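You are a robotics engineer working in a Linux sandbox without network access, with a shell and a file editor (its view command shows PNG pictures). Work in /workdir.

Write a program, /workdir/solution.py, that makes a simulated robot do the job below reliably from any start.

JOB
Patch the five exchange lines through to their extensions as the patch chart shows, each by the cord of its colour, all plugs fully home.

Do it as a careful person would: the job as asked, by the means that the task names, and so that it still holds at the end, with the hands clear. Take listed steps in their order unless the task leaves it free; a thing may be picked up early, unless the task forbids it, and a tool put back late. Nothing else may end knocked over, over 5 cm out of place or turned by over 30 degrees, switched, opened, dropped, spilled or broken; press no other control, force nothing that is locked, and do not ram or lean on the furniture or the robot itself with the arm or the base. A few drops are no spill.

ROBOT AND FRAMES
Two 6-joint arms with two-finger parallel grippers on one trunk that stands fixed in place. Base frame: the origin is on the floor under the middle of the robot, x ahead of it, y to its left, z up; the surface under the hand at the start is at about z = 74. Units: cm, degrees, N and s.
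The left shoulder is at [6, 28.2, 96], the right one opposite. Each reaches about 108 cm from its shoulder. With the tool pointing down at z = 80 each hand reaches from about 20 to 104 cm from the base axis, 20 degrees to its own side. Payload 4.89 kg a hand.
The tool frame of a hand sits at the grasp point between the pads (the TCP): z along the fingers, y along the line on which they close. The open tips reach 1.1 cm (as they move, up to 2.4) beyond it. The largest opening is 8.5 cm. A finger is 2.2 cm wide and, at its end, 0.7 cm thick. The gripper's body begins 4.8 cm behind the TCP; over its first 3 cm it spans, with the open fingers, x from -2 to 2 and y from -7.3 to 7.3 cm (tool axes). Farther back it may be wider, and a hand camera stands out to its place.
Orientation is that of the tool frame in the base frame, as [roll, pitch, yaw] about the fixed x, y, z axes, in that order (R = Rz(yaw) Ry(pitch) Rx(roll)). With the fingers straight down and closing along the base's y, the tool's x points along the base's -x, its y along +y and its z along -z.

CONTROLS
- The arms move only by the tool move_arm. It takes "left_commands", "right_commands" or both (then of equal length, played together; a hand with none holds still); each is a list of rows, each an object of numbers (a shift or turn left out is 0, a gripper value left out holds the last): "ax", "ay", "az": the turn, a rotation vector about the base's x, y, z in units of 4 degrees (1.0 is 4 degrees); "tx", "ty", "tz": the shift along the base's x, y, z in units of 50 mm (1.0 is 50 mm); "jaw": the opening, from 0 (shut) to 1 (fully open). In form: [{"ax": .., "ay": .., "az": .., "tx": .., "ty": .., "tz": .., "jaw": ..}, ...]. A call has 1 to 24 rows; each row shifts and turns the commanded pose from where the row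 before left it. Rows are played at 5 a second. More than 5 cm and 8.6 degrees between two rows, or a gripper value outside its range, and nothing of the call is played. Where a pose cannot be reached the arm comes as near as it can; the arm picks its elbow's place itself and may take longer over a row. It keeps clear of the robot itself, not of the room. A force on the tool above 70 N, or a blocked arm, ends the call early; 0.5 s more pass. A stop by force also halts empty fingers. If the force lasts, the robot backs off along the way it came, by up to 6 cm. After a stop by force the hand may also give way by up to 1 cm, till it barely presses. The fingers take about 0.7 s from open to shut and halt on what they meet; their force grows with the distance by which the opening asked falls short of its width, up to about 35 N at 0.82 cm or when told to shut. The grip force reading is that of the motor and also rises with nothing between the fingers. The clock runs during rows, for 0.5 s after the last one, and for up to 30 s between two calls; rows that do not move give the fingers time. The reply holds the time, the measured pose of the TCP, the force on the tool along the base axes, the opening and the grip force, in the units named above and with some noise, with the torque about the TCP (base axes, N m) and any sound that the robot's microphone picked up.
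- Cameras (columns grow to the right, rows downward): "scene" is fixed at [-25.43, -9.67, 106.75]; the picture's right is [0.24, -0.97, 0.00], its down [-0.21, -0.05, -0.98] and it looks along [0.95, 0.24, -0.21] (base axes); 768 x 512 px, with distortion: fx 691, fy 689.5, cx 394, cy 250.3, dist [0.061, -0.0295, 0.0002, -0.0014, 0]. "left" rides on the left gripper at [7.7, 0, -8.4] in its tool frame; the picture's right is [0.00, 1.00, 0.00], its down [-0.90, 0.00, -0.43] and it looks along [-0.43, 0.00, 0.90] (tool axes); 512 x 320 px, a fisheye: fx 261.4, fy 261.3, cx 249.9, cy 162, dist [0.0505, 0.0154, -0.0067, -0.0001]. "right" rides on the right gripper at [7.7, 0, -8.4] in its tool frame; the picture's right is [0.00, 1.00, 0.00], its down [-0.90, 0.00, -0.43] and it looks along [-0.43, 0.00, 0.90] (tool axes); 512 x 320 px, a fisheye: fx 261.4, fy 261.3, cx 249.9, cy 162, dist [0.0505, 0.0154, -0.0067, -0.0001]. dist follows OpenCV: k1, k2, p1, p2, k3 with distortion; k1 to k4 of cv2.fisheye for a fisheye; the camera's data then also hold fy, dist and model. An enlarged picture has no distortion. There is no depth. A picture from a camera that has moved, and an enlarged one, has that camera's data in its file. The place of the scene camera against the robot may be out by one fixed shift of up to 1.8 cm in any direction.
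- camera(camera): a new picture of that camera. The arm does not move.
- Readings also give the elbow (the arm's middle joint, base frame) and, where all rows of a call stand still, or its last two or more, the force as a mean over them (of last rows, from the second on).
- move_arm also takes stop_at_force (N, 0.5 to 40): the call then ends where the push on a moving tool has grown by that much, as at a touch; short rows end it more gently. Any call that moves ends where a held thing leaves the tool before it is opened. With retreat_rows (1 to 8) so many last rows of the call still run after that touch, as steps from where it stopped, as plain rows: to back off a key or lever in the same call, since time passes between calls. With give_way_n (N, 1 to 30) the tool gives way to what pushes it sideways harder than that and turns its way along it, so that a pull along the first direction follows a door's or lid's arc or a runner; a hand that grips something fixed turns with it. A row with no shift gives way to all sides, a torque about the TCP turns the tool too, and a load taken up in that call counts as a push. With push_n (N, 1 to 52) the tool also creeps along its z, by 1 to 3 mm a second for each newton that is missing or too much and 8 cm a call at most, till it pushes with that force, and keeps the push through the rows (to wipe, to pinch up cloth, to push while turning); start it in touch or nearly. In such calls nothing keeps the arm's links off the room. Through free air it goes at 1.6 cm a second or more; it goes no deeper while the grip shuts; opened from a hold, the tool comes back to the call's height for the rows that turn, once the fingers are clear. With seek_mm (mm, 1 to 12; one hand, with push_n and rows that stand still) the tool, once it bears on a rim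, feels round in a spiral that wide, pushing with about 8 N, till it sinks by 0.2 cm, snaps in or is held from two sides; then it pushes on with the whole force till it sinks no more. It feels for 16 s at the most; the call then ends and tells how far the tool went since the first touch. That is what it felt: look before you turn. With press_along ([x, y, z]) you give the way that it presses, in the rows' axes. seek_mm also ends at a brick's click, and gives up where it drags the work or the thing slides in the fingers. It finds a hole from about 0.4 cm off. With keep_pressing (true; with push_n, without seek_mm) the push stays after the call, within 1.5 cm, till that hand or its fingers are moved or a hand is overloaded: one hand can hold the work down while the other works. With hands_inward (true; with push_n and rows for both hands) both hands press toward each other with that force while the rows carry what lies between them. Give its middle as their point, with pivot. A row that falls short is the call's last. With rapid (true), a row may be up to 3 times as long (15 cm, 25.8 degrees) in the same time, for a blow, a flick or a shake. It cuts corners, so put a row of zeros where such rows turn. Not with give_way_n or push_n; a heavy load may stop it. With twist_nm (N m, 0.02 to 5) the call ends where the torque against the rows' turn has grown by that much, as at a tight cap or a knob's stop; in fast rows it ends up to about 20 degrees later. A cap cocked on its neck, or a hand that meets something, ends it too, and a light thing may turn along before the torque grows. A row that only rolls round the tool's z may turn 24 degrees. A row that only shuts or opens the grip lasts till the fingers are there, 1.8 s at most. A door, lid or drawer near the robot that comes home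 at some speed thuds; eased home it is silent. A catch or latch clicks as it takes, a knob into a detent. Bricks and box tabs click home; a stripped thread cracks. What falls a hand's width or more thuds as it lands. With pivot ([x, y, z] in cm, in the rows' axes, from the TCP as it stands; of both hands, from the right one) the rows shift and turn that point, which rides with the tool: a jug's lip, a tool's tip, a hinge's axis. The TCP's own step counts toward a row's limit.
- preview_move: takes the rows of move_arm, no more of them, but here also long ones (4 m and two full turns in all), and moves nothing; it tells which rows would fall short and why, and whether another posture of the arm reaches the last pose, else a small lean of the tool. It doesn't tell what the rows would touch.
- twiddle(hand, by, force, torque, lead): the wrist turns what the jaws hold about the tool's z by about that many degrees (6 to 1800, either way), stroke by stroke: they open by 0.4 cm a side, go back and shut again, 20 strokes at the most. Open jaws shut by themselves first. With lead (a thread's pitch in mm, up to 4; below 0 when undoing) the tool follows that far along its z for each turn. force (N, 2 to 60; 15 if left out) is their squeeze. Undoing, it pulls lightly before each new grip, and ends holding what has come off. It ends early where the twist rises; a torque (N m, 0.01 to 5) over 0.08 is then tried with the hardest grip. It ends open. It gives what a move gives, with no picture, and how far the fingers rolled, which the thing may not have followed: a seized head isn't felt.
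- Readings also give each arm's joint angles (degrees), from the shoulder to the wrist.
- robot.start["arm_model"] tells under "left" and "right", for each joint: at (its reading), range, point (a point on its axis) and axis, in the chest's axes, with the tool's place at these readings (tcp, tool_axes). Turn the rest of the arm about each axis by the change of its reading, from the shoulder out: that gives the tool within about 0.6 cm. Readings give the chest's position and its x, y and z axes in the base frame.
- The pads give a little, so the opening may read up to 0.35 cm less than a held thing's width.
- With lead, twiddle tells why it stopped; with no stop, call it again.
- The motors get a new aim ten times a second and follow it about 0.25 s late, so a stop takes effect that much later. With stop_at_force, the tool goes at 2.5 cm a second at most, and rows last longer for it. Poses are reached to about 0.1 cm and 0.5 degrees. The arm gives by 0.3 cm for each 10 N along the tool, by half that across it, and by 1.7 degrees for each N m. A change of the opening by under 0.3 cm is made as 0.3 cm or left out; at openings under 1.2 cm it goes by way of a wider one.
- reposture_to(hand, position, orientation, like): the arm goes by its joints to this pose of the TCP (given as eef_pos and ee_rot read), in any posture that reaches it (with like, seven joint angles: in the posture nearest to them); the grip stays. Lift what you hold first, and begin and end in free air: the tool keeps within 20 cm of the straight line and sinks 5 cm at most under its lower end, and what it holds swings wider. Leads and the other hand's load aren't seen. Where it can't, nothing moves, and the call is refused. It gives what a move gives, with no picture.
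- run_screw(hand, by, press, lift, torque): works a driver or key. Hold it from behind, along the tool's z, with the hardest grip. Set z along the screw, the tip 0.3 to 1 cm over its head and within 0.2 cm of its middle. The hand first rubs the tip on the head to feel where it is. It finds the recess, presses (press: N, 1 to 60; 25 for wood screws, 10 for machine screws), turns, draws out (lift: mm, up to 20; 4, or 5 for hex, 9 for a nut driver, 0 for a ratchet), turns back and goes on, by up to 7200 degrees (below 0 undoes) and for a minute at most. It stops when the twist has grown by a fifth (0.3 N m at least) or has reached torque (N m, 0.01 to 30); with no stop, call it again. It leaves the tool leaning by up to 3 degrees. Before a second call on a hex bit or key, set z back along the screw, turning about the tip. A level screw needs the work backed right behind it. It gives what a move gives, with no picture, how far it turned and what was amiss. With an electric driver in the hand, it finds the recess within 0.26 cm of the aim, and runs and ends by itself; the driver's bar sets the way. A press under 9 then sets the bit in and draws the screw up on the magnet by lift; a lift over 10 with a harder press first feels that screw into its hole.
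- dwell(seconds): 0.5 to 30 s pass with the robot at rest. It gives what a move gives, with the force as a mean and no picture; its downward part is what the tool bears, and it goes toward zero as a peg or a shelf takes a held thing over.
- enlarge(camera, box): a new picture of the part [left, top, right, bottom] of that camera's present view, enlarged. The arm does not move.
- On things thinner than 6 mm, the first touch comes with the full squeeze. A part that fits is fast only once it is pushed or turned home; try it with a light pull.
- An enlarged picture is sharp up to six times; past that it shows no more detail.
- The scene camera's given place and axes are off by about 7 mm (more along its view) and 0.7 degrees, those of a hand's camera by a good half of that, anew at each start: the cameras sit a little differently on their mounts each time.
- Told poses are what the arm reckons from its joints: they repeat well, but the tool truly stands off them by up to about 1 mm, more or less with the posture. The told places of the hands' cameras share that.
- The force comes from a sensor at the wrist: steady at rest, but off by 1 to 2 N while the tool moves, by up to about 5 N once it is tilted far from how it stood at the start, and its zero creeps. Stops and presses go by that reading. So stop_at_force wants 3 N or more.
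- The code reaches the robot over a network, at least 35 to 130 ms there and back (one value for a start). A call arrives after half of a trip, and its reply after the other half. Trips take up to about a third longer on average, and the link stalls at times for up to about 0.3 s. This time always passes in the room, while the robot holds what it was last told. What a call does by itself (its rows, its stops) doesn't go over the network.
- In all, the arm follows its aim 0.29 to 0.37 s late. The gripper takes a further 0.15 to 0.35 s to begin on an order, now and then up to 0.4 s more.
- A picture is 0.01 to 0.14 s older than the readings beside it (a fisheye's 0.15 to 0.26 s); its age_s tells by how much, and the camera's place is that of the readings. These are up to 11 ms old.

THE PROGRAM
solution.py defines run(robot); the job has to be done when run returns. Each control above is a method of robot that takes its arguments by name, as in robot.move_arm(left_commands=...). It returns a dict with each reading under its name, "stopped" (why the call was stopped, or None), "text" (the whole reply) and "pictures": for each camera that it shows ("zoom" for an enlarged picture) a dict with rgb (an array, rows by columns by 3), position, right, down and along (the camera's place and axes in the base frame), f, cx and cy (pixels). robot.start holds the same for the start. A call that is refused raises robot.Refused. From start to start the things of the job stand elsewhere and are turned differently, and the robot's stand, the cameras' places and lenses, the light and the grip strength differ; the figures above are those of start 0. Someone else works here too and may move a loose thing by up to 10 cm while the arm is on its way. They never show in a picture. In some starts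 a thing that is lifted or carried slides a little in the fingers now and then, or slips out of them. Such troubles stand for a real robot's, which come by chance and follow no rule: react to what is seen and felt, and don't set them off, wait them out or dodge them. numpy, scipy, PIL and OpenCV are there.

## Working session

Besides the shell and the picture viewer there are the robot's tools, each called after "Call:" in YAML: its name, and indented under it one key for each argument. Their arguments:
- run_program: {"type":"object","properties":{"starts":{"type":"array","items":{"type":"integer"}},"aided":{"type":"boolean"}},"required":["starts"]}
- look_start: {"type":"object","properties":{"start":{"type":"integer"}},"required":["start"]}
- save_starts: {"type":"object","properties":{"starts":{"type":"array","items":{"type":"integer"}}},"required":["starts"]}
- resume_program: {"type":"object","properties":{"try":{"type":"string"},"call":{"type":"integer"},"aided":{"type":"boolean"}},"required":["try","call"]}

Start 0 reads:
clock: 0.0
left_eef_pos: [48.13, 28.72, 110.19]
left_ee_rot: [-180.0, 0.0, -180.0]
left_wrist_force: [0.0, 0.0, 0.0]
left_ft_torque: [0.0, 0.0, 0.0]
left_gripper_width: 8.53
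left_grasp_force: 0.0
left_joint angles: [-0.2, -9.4, 0.0, 104.6, 95.2, 90.0, -0.2]
left_elbow: [-0.91, 41.3, 137.9]
right_eef_pos: [54.62, -12.67, 105.37]
right_ee_rot: [180.0, 0.0, -180.0]
right_wrist_force: [0.0, 0.0, 0.0]
right_ft_torque: [0.0, 0.0, 0.0]
right_gripper_width: 8.53
right_grasp_force: 0.0
right_joint angles: [17.5, 9.3, 0.0, 93.0, 102.3, 90.0, 17.4]
right_elbow: [12.3, -39.29, 137.9]
chest position: [-0.01, -0.02, 96.01]
chest axes: [[1.0, 0.0, 0.0], [0.0, 1.0, 0.0], [0.0, 0.0, 1.0]]
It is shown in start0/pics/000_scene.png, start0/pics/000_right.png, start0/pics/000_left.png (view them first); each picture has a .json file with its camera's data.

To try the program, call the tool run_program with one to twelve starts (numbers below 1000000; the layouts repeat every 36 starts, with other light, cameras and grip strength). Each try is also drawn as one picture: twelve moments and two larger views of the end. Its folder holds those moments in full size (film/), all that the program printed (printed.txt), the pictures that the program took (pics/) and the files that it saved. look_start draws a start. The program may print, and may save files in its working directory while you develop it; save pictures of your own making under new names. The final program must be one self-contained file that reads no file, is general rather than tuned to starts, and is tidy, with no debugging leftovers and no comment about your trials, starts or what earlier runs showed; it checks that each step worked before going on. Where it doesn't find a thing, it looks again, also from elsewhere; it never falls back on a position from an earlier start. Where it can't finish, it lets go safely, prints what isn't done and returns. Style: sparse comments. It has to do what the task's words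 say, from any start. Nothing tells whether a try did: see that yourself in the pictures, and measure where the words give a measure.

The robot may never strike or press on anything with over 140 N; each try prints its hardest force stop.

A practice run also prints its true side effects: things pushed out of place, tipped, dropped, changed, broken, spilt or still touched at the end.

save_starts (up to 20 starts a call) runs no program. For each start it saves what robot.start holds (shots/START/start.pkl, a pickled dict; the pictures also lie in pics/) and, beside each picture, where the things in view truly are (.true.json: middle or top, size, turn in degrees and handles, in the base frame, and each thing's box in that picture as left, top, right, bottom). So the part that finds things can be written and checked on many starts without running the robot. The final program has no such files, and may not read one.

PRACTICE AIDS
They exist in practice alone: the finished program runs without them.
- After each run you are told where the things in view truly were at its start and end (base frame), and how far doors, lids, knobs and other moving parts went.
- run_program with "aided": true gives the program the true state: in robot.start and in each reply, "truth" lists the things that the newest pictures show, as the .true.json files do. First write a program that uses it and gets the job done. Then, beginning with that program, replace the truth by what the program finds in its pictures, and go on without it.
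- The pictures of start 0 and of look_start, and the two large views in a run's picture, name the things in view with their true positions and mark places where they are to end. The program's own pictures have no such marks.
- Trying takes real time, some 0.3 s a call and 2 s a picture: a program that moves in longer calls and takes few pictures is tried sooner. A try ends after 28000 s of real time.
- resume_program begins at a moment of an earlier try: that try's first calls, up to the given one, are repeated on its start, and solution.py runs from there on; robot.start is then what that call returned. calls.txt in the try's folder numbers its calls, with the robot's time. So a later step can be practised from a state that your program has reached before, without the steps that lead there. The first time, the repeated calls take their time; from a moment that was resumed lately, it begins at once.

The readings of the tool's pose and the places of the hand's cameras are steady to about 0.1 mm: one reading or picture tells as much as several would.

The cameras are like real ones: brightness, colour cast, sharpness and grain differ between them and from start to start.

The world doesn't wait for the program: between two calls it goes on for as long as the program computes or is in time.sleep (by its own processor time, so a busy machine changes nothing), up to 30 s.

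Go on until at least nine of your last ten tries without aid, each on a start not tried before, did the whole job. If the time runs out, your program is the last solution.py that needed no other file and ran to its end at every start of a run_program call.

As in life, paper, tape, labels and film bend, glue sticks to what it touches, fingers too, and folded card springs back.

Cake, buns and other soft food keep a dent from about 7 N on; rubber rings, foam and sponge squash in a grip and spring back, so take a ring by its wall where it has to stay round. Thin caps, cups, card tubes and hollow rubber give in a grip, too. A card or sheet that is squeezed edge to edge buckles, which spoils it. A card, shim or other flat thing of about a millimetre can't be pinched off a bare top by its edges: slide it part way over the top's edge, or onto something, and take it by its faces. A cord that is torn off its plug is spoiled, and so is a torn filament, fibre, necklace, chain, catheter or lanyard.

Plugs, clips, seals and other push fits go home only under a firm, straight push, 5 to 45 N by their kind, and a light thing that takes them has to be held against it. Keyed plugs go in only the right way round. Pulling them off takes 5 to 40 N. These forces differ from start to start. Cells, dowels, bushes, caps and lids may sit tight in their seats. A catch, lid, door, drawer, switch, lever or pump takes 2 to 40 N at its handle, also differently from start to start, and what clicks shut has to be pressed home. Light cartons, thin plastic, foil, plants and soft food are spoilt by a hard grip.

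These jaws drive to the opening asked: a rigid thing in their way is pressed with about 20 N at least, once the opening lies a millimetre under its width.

```bash
cd /workdir; ls -laR . | head -50; cat start0/pics/*.json
```

```text
.:
total 16
drwxr-xr-x  4 agent agent 4096 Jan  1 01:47 .
drwxr-xr-x 22 root  root  4096 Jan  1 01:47 ..
drwxr-xr-x  2 agent agent 4096 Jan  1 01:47 pics
drwxr-xr-x  3 agent agent 4096 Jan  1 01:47 start0

./pics:
total 8
drwxr-xr-x 2 agent agent 4096 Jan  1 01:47 .
drwxr-xr-x 4 agent agent 4096 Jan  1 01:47 ..

./start0:
total 12
drwxr-xr-x 3 agent agent 4096 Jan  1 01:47 .
drwxr-xr-x 4 agent agent 4096 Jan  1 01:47 ..
drwxr-xr-x 2 agent agent 4096 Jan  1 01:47 pics

./start0/pics:
total 1020
drwxr-xr-x 2 agent agent   4096 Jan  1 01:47 .
drwxr-xr-x 3 agent agent   4096 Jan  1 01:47 ..
-rw-r--r-- 1 agent agent    270 Jan  1  1970 000_left.json
-rw-r--r-- 1 agent agent 263853 Jan  1  1970 000_left.png
-rw-r--r-- 1 agent agent    271 Jan  1  1970 000_right.json
-rw-r--r-- 1 agent agent 263334 Jan  1  1970 000_right.png
-rw-r--r-- 1 agent agent    275 Jan  1  1970 000_scene.json
-rw-r--r-- 1 agent agent 491094 Jan  1  1970 000_scene.png
{"position": [40.47, 28.74, 118.55], "right": [0.0011, 1.0, 0.0001], "down": [0.9021, -0.001, 0.4314], "along": [0.4314, -0.0004, -0.9021], "f": 261.4, "cx": 249.9, "cy": 162.0, "fy": 261.3, "dist": [0.0505, 0.0154, -0.0067, -0.0001], "model": "fisheye", "age_s": 0.205}{"position": [46.93, -12.77, 113.79], "right": [0.0006, 1.0, 0.0007], "down": [0.9022, -0.0009, 0.4312], "along": [0.4312, 0.0004, -0.9022], "f": 261.4, "cx": 249.9, "cy": 162.0, "fy": 261.3, "dist": [0.0505, 0.0154, -0.0067, -0.0001], "model": "fisheye", "age_s": 0.173}{"position": [-25.43, -9.67, 106.75], "right": [0.2413, -0.9705, 0.0], "down":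 [-0.2072, -0.0515, -0.9769], "along": [0.9481, 0.2357, -0.2135], "f": 691.0, "cx": 394.0, "cy": 250.3, "fy": 689.5, "dist": [0.061, -0.0295, 0.0002, -0.0014, 0], "model": "radial", "age_s": 0.025}
```

View /workdir/start0/pics/000_scene.png

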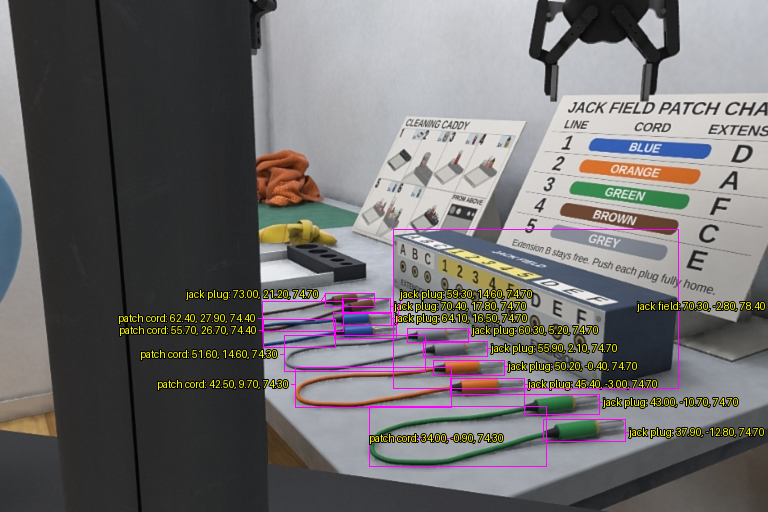

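View /workdir/start0/pics/000_right.png

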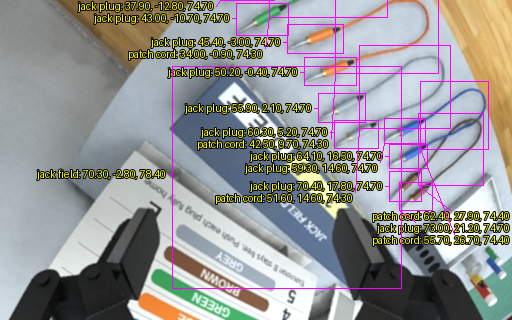

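View /workdir/start0/pics/000_left.png

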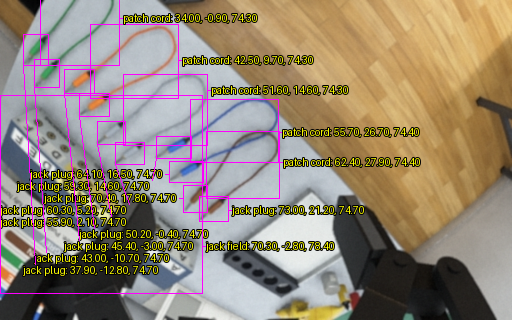

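Call:
save_starts:
  starts: [0,1,2,3,4,5,6,7,8,9,10,11,12,13,14,15,16,17,18,19]

```text
shots/0: start.pkl, pics/000_scene.true.json, pics/000_right.true.json, pics/000_left.true.json
shots/1: start.pkl, pics/000_scene.true.json, pics/000_right.true.json, pics/000_left.true.json
shots/2: start.pkl, pics/000_scene.true.json, pics/000_right.true.json, pics/000_left.true.json
shots/3: start.pkl, pics/000_scene.true.json, pics/000_right.true.json, pics/000_left.true.json
shots/4: start.pkl, pics/000_scene.true.json, pics/000_right.true.json, pics/000_left.true.json
shots/5: start.pkl, pics/000_scene.true.json, pics/000_right.true.json, pics/000_left.true.json
shots/6: start.pkl, pics/000_scene.true.json, pics/000_right.true.json, pics/000_left.true.json
shots/7: start.pkl, pics/000_scene.true.json, pics/000_right.true.json, pics/000_left.true.json
shots/8: start.pkl, pics/000_scene.true.json, pics/000_right.true.json, pics/000_left.true.json
shots/9: start.pkl, pics/000_scene.true.json, pics/000_right.true.json, pics/000_left.true.json
shots/10: start.pkl, pics/000_scene.true.json, pics/000_right.true.json, pics/000_left.true.json
shots/11: start.pkl, pics/000_scene.true.json, pics/000_right.true.json, pics/000_left.true.json
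shots/12: start.pkl, pics/000_scene.true.json, pics/000_right.true.json, pics/000_left.true.json
shots/13: start.pkl, pics/000_scene.true.json, pics/000_right.true.json, pics/000_left.true.json
shots/14: start.pkl, pics/000_scene.true.json, pics/000_right.true.json, pics/000_left.true.json
shots/15: start.pkl, pics/000_scene.true.json, pics/000_right.true.json, pics/000_left.true.json
shots/16: start.pkl, pics/000_scene.true.json, pics/000_right.true.json, pics/000_left.true.json
shots/17: start.pkl, pics/000_scene.true.json, pics/000_right.true.json, pics/000_left.true.json
shots/18: start.pkl, pics/000_scene.true.json, pics/000_right.true.json, pics/000_left.true.json
shots/19: start.pkl, pics/000_scene.true.json, pics/000_right.true.json, pics/000_left.true.json
```

```bash
cd /workdir; ls -R shots | head -40; nproc; free -g; python3 -c "import cv2, scipy, numpy, PIL; print(cv2.__version__, scipy.__version__, numpy.__version__, PIL.__version__)"; python3 --version; pip list 2>/dev/null; fc-list | head -30
```

```text
shots:
0
1
10
11
12
13
14
15
16
17
18
19
2
3
4
5
6
7
8
9

shots/0:
pics
start.pkl

shots/0/pics:
000_left.json
000_left.png
000_left.true.json
000_right.json
000_right.png
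000_right.true.json
000_scene.json
000_scene.png
000_scene.true.json

shots/1:
pics
start.pkl
2
               total        used        free      shared  buff/cache   available
Mem:               3           0           3           0           0           3
Swap:              0           0           0
4.12.0 1.16.1 2.3.5 12.3.0
Python 3.13.15bash: fc-list: command not found
```

```bash
cd /workdir; cat shots/0/pics/000_scene.true.json; echo; python3 -c "
import pickle
s=pickle.load(open('shots/0/start.pkl','rb'))
for k,v in s.items():
    if k=='pictures':
        for c,p in v.items():
            print(c,{a:(b.shape if hasattr(b,'shape') else b) for a,b in p.items()})
    else: print(k,repr(v))
"
```

```text
{"time_s": 0.0, "things": [{"name": "patch cord", "centre": [62.4, 27.9, 74.4], "corners": [[56.3, 30.8, 74.6], [67.4, 20.3, 74.7], [70.3, 24.0, 74.7], [59.0, 34.0, 74.7]], "top_z": 74.8, "box": [262, 301, 343, 331]}, {"name": "jack plug", "centre": [73.0, 21.2, 74.7], "size": [1.4, 1.4, 8.2], "yaw": -136.0, "tilt": 90, "foot_top_z": [74.0, 75.5], "box": [325, 293, 374, 306]}, {"name": "jack plug", "centre": [70.4, 17.8, 74.7], "size": [1.4, 1.4, 8.2], "yaw": -130.0, "tilt": 90, "foot_top_z": [73.9, 75.5], "box": [342, 298, 390, 313]}, {"name": "patch cord", "centre": [55.7, 26.7, 74.4], "corners": [[57.4, 18.0, 74.7], [62.2, 19.9, 74.8], [54.7, 33.7, 74.2], [51.0, 31.8, 74.2]], "top_z": 74.8, "box": [263, 319, 335, 347]}, {"name": "jack plug", "centre": [64.1, 16.5, 74.7], "size": [1.4, 1.4, 8.2], "yaw": -150.0, "tilt": 89, "foot_top_z": [73.9, 75.6], "box": [333, 312, 391, 325]}, {"name": "jack plug", "centre": [59.3, 14.6, 74.7], "size": [1.4, 1.4, 8.2], "yaw": -152.0, "tilt": 90, "foot_top_z": [74.0, 75.4], "box": [334, 325, 396, 338]}, {"name": "patch cord",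 "centre": [51.6, 14.6, 74.3], "corners": [[53.9, 5.4, 74.7], [58.4, 8.5, 74.7], [50.0, 21.3, 74.2], [46.1, 18.9, 74.2]], "top_z": 74.7, "box": [284, 335, 425, 371]}, {"name": "jack plug", "centre": [60.3, 5.2, 74.7], "size": [1.4, 1.4, 8.2], "yaw": -150.0, "tilt": 90, "foot_top_z": [74.0, 75.5], "box": [407, 328, 468, 342]}, {"name": "jack plug", "centre": [55.9, 2.1, 74.7], "size": [1.4, 1.4, 8.2], "yaw": -150.0, "tilt": 90, "foot_top_z": [74.0, 75.4], "box": [423, 341, 487, 356]}, {"name": "patch cord", "centre": [42.5, 9.7, 74.3], "corners": [[43.8, 0.6, 74.7], [48.5, 3.2, 74.7], [41.8, 16.5, 74.2], [37.7, 14.5, 74.2]], "top_z": 74.7, "box": [295, 367, 451, 407]}, {"name": "jack plug", "centre": [50.2, -0.4, 74.7], "size": [1.4, 1.4, 8.2], "yaw": -155.0, "tilt": 90, "foot_top_z": [74.0, 75.5], "box": [433, 360, 504, 375]}, {"name": "jack plug", "centre": [45.4, -3.0, 74.7], "size": [1.4, 1.4, 8.2], "yaw": -155.0, "tilt": 90, "foot_top_z": [74.0, 75.4], "box": [450, 378, 524, 394]}, {"name": "patch cord", "centre": [34.0, -0.9, 74.3], "corners": [[35.9, -9.5, 74.7], [41.0, -7.4, 74.7], [32.7, 5.6, 74.2], [28.5, 3.6, 74.2]], "top_z": 74.7, "box": [369, 406, 546, 466]}, {"name": "jack plug", "centre": [43.0, -10.7, 74.7], "size": [1.4, 1.4, 8.2], "yaw": -149.0, "tilt": 90, "foot_top_z": [74.0, 75.5], "box": [524, 394, 599, 414]}, {"name": "jack plug", "centre": [37.9, -12.8, 74.7], "size": [1.4, 1.4, 8.2], "yaw": -149.0, "tilt": 90, "foot_top_z": [74.0, 75.4], "box": [543, 419, 625, 441]}, {"name": "jack field", "centre": [70.3, -2.8, 78.4], "size": [47.0, 11.0, 8.8], "yaw": -137.0, "tilt": 0, "foot_top_z": [74.0, 82.8], "box": [393, 229, 678, 388]}]}
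stopped None
text 'clock: 0.0\nleft_eef_pos: [48.13, 28.72, 110.19]\nleft_ee_rot: [-180.0, 0.0, -180.0]\nleft_wrist_force: [0.0, 0.0, 0.0]\nleft_ft_torque: [0.0, 0.0, 0.0]\nleft_gripper_width: 8.53\nleft_grasp_force: 0.0\nleft_joint angles: [-0.2, -9.4, 0.0, 104.6, 95.2, 90.0, -0.2]\nleft_elbow: [-0.91, 41.3, 137.9]\nright_eef_pos: [54.62, -12.67, 105.37]\nright_ee_rot: [180.0, 0.0, -180.0]\nright_wrist_force: [0.0, 0.0, 0.0]\nright_ft_torque: [0.0, 0.0, 0.0]\nright_gripper_width: 8.53\nright_grasp_force: 0.0\nright_joint angles: [17.5, 9.3, 0.0, 93.0, 102.3, 90.0, 17.4]\nright_elbow: [12.3, -39.29, 137.9]\nchest position: [-0.01, -0.02, 96.01]\nchest axes: [[1.0, 0.0, 0.0], [0.0, 1.0, 0.0], [0.0, 0.0, 1.0]]'
clock 0.0
left_eef_pos [48.13, 28.72, 110.19]
left_ee_rot [-180.0, 0.0, -180.0]
left_wrist_force [0.0, 0.0, 0.0]
left_ft_torque [0.0, 0.0, 0.0]
left_gripper_width 8.53
left_grasp_force 0.0
left_joint angles [-0.2, -9.4, 0.0, 104.6, 95.2, 90.0, -0.2]
left_elbow [-0.91, 41.3, 137.9]
right_eef_pos [54.62, -12.67, 105.37]
right_ee_rot [180.0, 0.0, -180.0]
right_wrist_force [0.0, 0.0, 0.0]
right_ft_torque [0.0, 0.0, 0.0]
right_gripper_width 8.53
right_grasp_force 0.0
right_joint angles [17.5, 9.3, 0.0, 93.0, 102.3, 90.0, 17.4]
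right_elbow [12.3, -39.29, 137.9]
chest position [-0.01, -0.02, 96.01]
chest axes [[1.0, 0.0, 0.0], [0.0, 1.0, 0.0], [0.0, 0.0, 1.0]]
scene {'position': (3,), 'right': (3,), 'down': (3,), 'along': (3,), 'f': 691.0, 'cx': 394.0, 'cy': 250.3, 'fy': 689.5, 'dist': (5,), 'model': 'radial', 'age_s': 0.025, 'rgb': (512, 768, 3)}
right {'position': (3,), 'right': (3,), 'down': (3,), 'along': (3,), 'f': 261.4, 'cx': 249.9, 'cy': 162.0, 'fy': 261.3, 'dist': (4,), 'model': 'fisheye', 'age_s': 0.173, 'rgb': (320, 512, 3)}
left {'position': (3,), 'right': (3,), 'down': (3,), 'along': (3,), 'f': 261.4, 'cx': 249.9, 'cy': 162.0, 'fy': 261.3, 'dist': (4,), 'model': 'fisheye', 'age_s': 0.205, 'rgb': (320, 512, 3)}
arm_model {'left': {'at': [-0.17, -9.41, 0.0, 104.6, 95.21, 90.0, -0.17], 'range': [[-170.0, 170.0], [-95.0, 112.0], [0.0, 0.0], [2.0, 164.0], [-66.0, 273.0], [-170.0, 170.0], [-175.0, 175.0]], 'point': [[6.0, 42.0, 0.0], [6.04, 28.2, 0.0], [6.04, 28.2, 0.0], [-0.95, 41.28, 41.93], [38.09, 41.4, 38.39], [38.13, 28.7, 38.39], [48.13, 28.73, 28.39]], 'axis': [[0.0, 0.0, -1.0], [-0.003, 1.0, 0.0], [0.0, 0.0, 0.0], [-0.003, 1.0, 0.0], [0.003, -1.0, 0.0], [1.0, 0.003, 0.0004], [-0.0004, -0.0001, 1.0]], 'slides': [False, False, False, False, False, False, False], 'tcp': [48.14, 28.73, 14.19], 'tool_axes': [[-1.0, -0.0001, -0.0004], [-0.0001, 1.0, 0.0001], [0.0004, 0.0001, -1.0]]}, 'right': {'at': [17.46, 9.28, 0.0, 93.04, 102.35, 89.98, 17.44], 'range': [[-170.0, 170.0], [-95.0, 112.0], [0.0, 0.0], [2.0, 164.0], [-66.0, 273.0], [-170.0, 170.0], [-175.0, 175.0]], 'point': [[6.0, -42.0, 0.0], [1.86, -28.84, 0.0], [1.86, -28.84, 0.0], [12.33, -39.28, 41.94], [48.86, -27.79, 33.58], [45.05, -15.67, 33.58], [54.59, -12.67, 23.58]], 'axis': [[0.0, 0.0, 1.0], [-0.3, 0.9539, 0.0], [0.0, 0.0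, 0.0], [-0.3, 0.9539, 0.0], [0.3, -0.9539, 0.0], [-0.9539, -0.3, -0.0004], [0.0002, 0.0005, -1.0]], 'slides': [False, False, False, False, False, False, False], 'tcp': [54.6, -12.66, 9.38], 'tool_axes': [[-1.0, -0.0004, -0.0002], [-0.0004, 1.0, 0.0005], [0.0002, 0.0005, -1.0]]}}
```

Call:
save_starts:
  starts: [20,21,22,23,24,25,26,27,28,29,30,31,32,33,34,35]

```text
shots/20: start.pkl, pics/000_scene.true.json, pics/000_right.true.json, pics/000_left.true.json
shots/21: start.pkl, pics/000_scene.true.json, pics/000_right.true.json, pics/000_left.true.json
shots/22: start.pkl, pics/000_scene.true.json, pics/000_right.true.json, pics/000_left.true.json
shots/23: start.pkl, pics/000_scene.true.json, pics/000_right.true.json, pics/000_left.true.json
shots/24: start.pkl, pics/000_scene.true.json, pics/000_right.true.json, pics/000_left.true.json
shots/25: start.pkl, pics/000_scene.true.json, pics/000_right.true.json, pics/000_left.true.json
shots/26: start.pkl, pics/000_scene.true.json, pics/000_right.true.json, pics/000_left.true.json
shots/27: start.pkl, pics/000_scene.true.json, pics/000_right.true.json, pics/000_left.true.json
shots/28: start.pkl, pics/000_scene.true.json, pics/000_right.true.json, pics/000_left.true.json
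shots/29: start.pkl, pics/000_scene.true.json, pics/000_right.true.json, pics/000_left.true.json
shots/30: start.pkl, pics/000_scene.true.json, pics/000_right.true.json, pics/000_left.true.json
shots/31: start.pkl, pics/000_scene.true.json, pics/000_right.true.json, pics/000_left.true.json
shots/32: start.pkl, pics/000_scene.true.json, pics/000_right.true.json, pics/000_left.true.json
shots/33: start.pkl, pics/000_scene.true.json, pics/000_right.true.json, pics/000_left.true.json
shots/34: start.pkl, pics/000_scene.true.json, pics/000_right.true.json, pics/000_left.true.json
shots/35: start.pkl, pics/000_scene.true.json, pics/000_right.true.json, pics/000_left.true.json
```

```bash
cd /workdir; mkdir -p dev view; cat > dev/mont.py <<'E'
import pickle, numpy as np, cv2, json
from PIL import Image
for k in range(3):
    ims=[]
    for s in range(k*12,k*12+12):
        st=pickle.load(open(f'shots/{s}/start.pkl','rb'))
        im=st['pictures']['scene']['rgb'].copy()
        cv2.putText(im,str(s),(10,40),0,1.4,(255,0,0),3)
        ims.append(cv2.resize(im,(576,384),interpolation=cv2.INTER_AREA))
    M=np.vstack([np.hstack(ims[i*3:i*3+3]) for i in range(4)])
    Image.fromarray(M).save(f'view/scenes{k}.png')
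for s in range(36):
    st=pickle.load(open(f'shots/{s}/start.pkl','rb'))
    th={}
    allt=[]
    for c in ['scene','left','right']:
        for t in json.load(open(f'shots/{s}/pics/000_{c}.true.json'))['things']:
            th[(t['name'],tuple(t['centre']))]=t
    f=[t for t in th.values() if t['name']=='jack field']
    pl=[t for t in th.values() if t['name']=='jack plug']
    print(s,[(t['centre'],t['size'],t['yaw']) for t in f],len(pl),set(t['name'] for t in th.values())-{'jack field','jack plug','patch cord'},st['left_eef_pos'],st['right_eef_pos'],st['pictures']['scene']['position'].round(0),st['chest position'])
E
python3 dev/mont.py
```

```text
0 [([70.3, -2.8, 78.4], [47.0, 11.0, 8.8], -137.0)] 10 set() [48.13, 28.72, 110.19] [54.62, -12.67, 105.37] [-25. -10. 107.] [-0.01, -0.02, 96.01]
1 [([69.1, -7.1, 78.4], [47.0, 11.0, 8.8], -141.0)] 10 set() [52.48, 32.71, 110.4] [55.54, -7.26, 102.82] [ 73.  50. 160.] [0.0, 0.02, 95.99]
2 [([70.5, -4.6, 78.4], [47.0, 11.0, 8.8], -135.0)] 10 set() [57.03, 30.13, 109.28] [54.79, -11.94, 107.08] [  6.  -7. 157.] [-0.02, 0.01, 96.01]
3 [([70.2, -5.8, 78.4], [47.0, 11.0, 8.8], -134.0)] 10 set() [56.84, 39.11, 103.16] [53.66, -16.23, 104.13] [ 74.  61. 154.] [-0.01, 0.02, 96.01]
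4 [([70.7, -5.9, 78.4], [47.0, 11.0, 8.8], -139.0)] 10 set() [62.47, 35.41, 103.71] [54.93, -11.32, 104.52] [ 94.  97. 157.] [-0.0, 0.01, 96.0]
5 [([71.8, -4.5, 78.4], [47.0, 11.0, 8.8], -138.0)] 10 set() [49.56, 26.11, 109.62] [54.13, -14.67, 106.88] [ 91.  63. 139.] [0.0, 0.0, 96.02]
6 [([66.9, -7.8, 78.4], [47.0, 11.0, 8.8], -135.0)] 10 set() [52.11, 40.07, 110.47] [54.75, -11.95, 111.36] [ 55. 109. 158.] [0.0, 0.0, 96.0]
7 [] 10 {'patch chart'} [52.01, 32.77, 108.98] [61.3, -19.11, 111.87] [  4.   5. 158.] [0.01, 0.0, 95.99]
8 [([70.8, -5.3, 78.4], [47.0, 11.0, 8.8], -132.0)] 10 set() [57.65, 32.61, 110.69] [57.76, -17.02, 112.1] [-15. -17. 134.] [0.01, 0.0, 96.0]
9 [([72.5, -8.5, 78.4], [47.0, 11.0, 8.8], -133.0)] 10 set() [58.72, 28.04, 102.4] [54.0, -14.99, 110.4] [-37.  -9. 158.] [-0.01, 0.01, 96.01]
10 [([66.1, -10.5, 78.4], [47.0, 11.0, 8.8], -134.0)] 10 set() [57.92, 29.7, 112.01] [55.45, -8.02, 106.48] [ 82.  85. 176.] [-0.02, -0.01, 96.01]
11 [([69.2, -9.3, 78.4], [47.0, 11.0, 8.8], -136.0)] 10 set() [48.89, 35.95, 109.41] [54.9, -11.11, 108.47] [ 81.  74. 185.] [0.0, -0.01, 96.0]
12 [([68.8, -6.8, 78.4], [47.0, 11.0, 8.8], -135.0)] 10 set() [61.0, 47.0, 104.22] [55.53, -7.56, 109.77] [ 84.  57. 156.] [0.0, 0.0, 96.0]
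13 [([66.2, -9.0, 78.4], [47.0, 11.0, 8.8], -142.0)] 10 set() [63.4, 37.59, 103.17] [54.58, -12.93, 104.08] [ 96. 128. 184.] [-0.01, -0.0, 96.01]
14 [([70.3, -7.1, 78.4], [47.0, 11.0, 8.8], -137.0)] 10 set() [54.4, 35.83, 103.5] [53.57, -16.45, 102.0] [ 84.  53. 155.] [0.0, -0.01, 96.0]
15 [([65.8, -8.3, 78.4], [47.0, 11.0, 8.8], -131.0)] 10 set() [49.81, 34.07, 101.67] [54.87, -11.56, 108.06] [  9.  -3. 159.] [0.01, 0.0, 96.0]
16 [([73.7, -9.6, 78.4], [47.0, 11.0, 8.8], -134.0)] 10 set() [50.62, 34.63, 111.52] [54.72, -12.19, 103.82] [ 85.  45. 159.] [-0.01, 0.02, 96.01]
17 [([66.0, -9.1, 78.4], [47.0, 11.0, 8.8], -139.0)] 10 set() [54.87, 28.55, 109.95] [55.09, -10.43, 102.48] [ 68.  78. 135.] [-0.01, -0.0, 96.01]
18 [([66.5, -8.2, 78.4], [47.0, 11.0, 8.8], -140.0)] 10 set() [67.07, 43.82, 107.87] [55.31, -9.15, 107.61] [  5.   4. 162.] [0.0, -0.0, 95.99]
19 [] 10 {'patch chart'} [62.48, 41.54, 107.85] [63.09, -16.94, 107.22] [ 26.   7. 169.] [-0.02, 0.0, 95.98]
20 [([68.2, -6.7, 78.4], [47.0, 11.0, 8.8], -131.0)] 10 set() [63.38, 42.19, 101.49] [55.6, -7.1, 108.47] [-13.  12. 137.] [-0.0, -0.01, 96.01]
21 [([67.9, -11.6, 78.4], [47.0, 11.0, 8.8], -133.0)] 10 set() [50.23, 24.88, 111.56] [56.78, -17.98, 106.94] [ 75. 119. 112.] [0.01, -0.02, 96.0]
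22 [([70.7, -5.8, 78.4], [47.0, 11.0, 8.8], -135.0)] 10 set() [58.72, 36.62, 102.06] [54.85, -11.42, 106.97] [ 50.  25. 172.] [0.01, 0.0, 95.99]
23 [([70.9, -6.2, 78.4], [47.0, 11.0, 8.8], -135.0)] 10 set() [62.98, 32.96, 109.3] [54.97, -11.3, 111.03] [ 37.  11. 173.] [0.0, -0.01, 96.0]
24 [] 10 {'patch chart'} [60.32, 29.15, 103.12] [63.82, -30.84, 107.1] [-20.  -7. 110.] [-0.0, -0.0, 95.99]
25 [([68.1, -10.2, 78.4], [47.0, 11.0, 8.8], -135.0)] 10 set() [56.83, 32.22, 102.39] [58.59, -9.44, 107.34] [ 35.  25. 172.] [0.0, 0.0, 96.01]
26 [([65.8, -8.4, 78.4], [47.0, 11.0, 8.8], -140.0)] 10 set() [70.03, 38.21, 104.45] [55.31, -9.07, 102.94] [ 75. 159. 143.] [-0.0, -0.01, 95.99]
27 [([71.2, -7.5, 78.4], [47.0, 11.0, 8.8], -134.0)] 10 set() [53.93, 37.95, 109.08] [53.64, -16.19, 103.05] [ 60.  35. 170.] [0.01, 0.0, 95.98]
28 [([71.7, -7.8, 78.4], [47.0, 11.0, 8.8], -134.0)] 10 set() [61.63, 35.97, 104.92] [54.52, -13.13, 108.54] [111. 170. 206.] [-0.01, 0.02, 96.0]
29 [([69.1, -5.7, 78.4], [47.0, 11.0, 8.8], -132.0)] 10 set() [55.95, 38.76, 105.64] [54.56, -12.84, 107.37] [ 92.  61. 146.] [-0.0, 0.01, 96.0]
30 [([65.2, -8.7, 78.4], [47.0, 11.0, 8.8], -134.0)] 10 set() [47.28, 30.1, 109.72] [55.14, -10.31, 105.88] [ 89.  63. 146.] [-0.0, -0.01, 95.99]
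31 [([68.4, -10.0, 78.4], [47.0, 11.0, 8.8], -133.0)] 10 set() [56.69, 36.02, 109.42] [54.75, -12.15, 108.32] [102. 115. 198.] [-0.01, 0.02, 96.01]
32 [] 10 {'patch chart'} [51.85, 32.23, 105.41] [54.63, -12.52, 110.83] [-28.  14. 108.] [-0.02, 0.01, 96.0]
33 [([69.6, -5.0, 78.4], [47.0, 11.0, 8.8], -135.0)] 10 set() [61.68, 48.99, 102.7] [54.92, -11.24, 109.7] [ 99.  60. 143.] [-0.01, -0.01, 96.0]
34 [([67.4, -6.8, 78.4], [47.0, 11.0, 8.8], -134.0)] 10 set() [55.23, 28.82, 108.71] [53.21, -17.6, 111.26] [ 88.  59. 148.] [-0.0, -0.02, 96.0]
35 [([67.5, -9.4, 78.4], [47.0, 11.0, 8.8], -135.0)] 10 set() [64.25, 36.34, 111.41] [58.95, -15.34, 106.62] [102. 165. 217.] [0.0, 0.02, 96.0]
```

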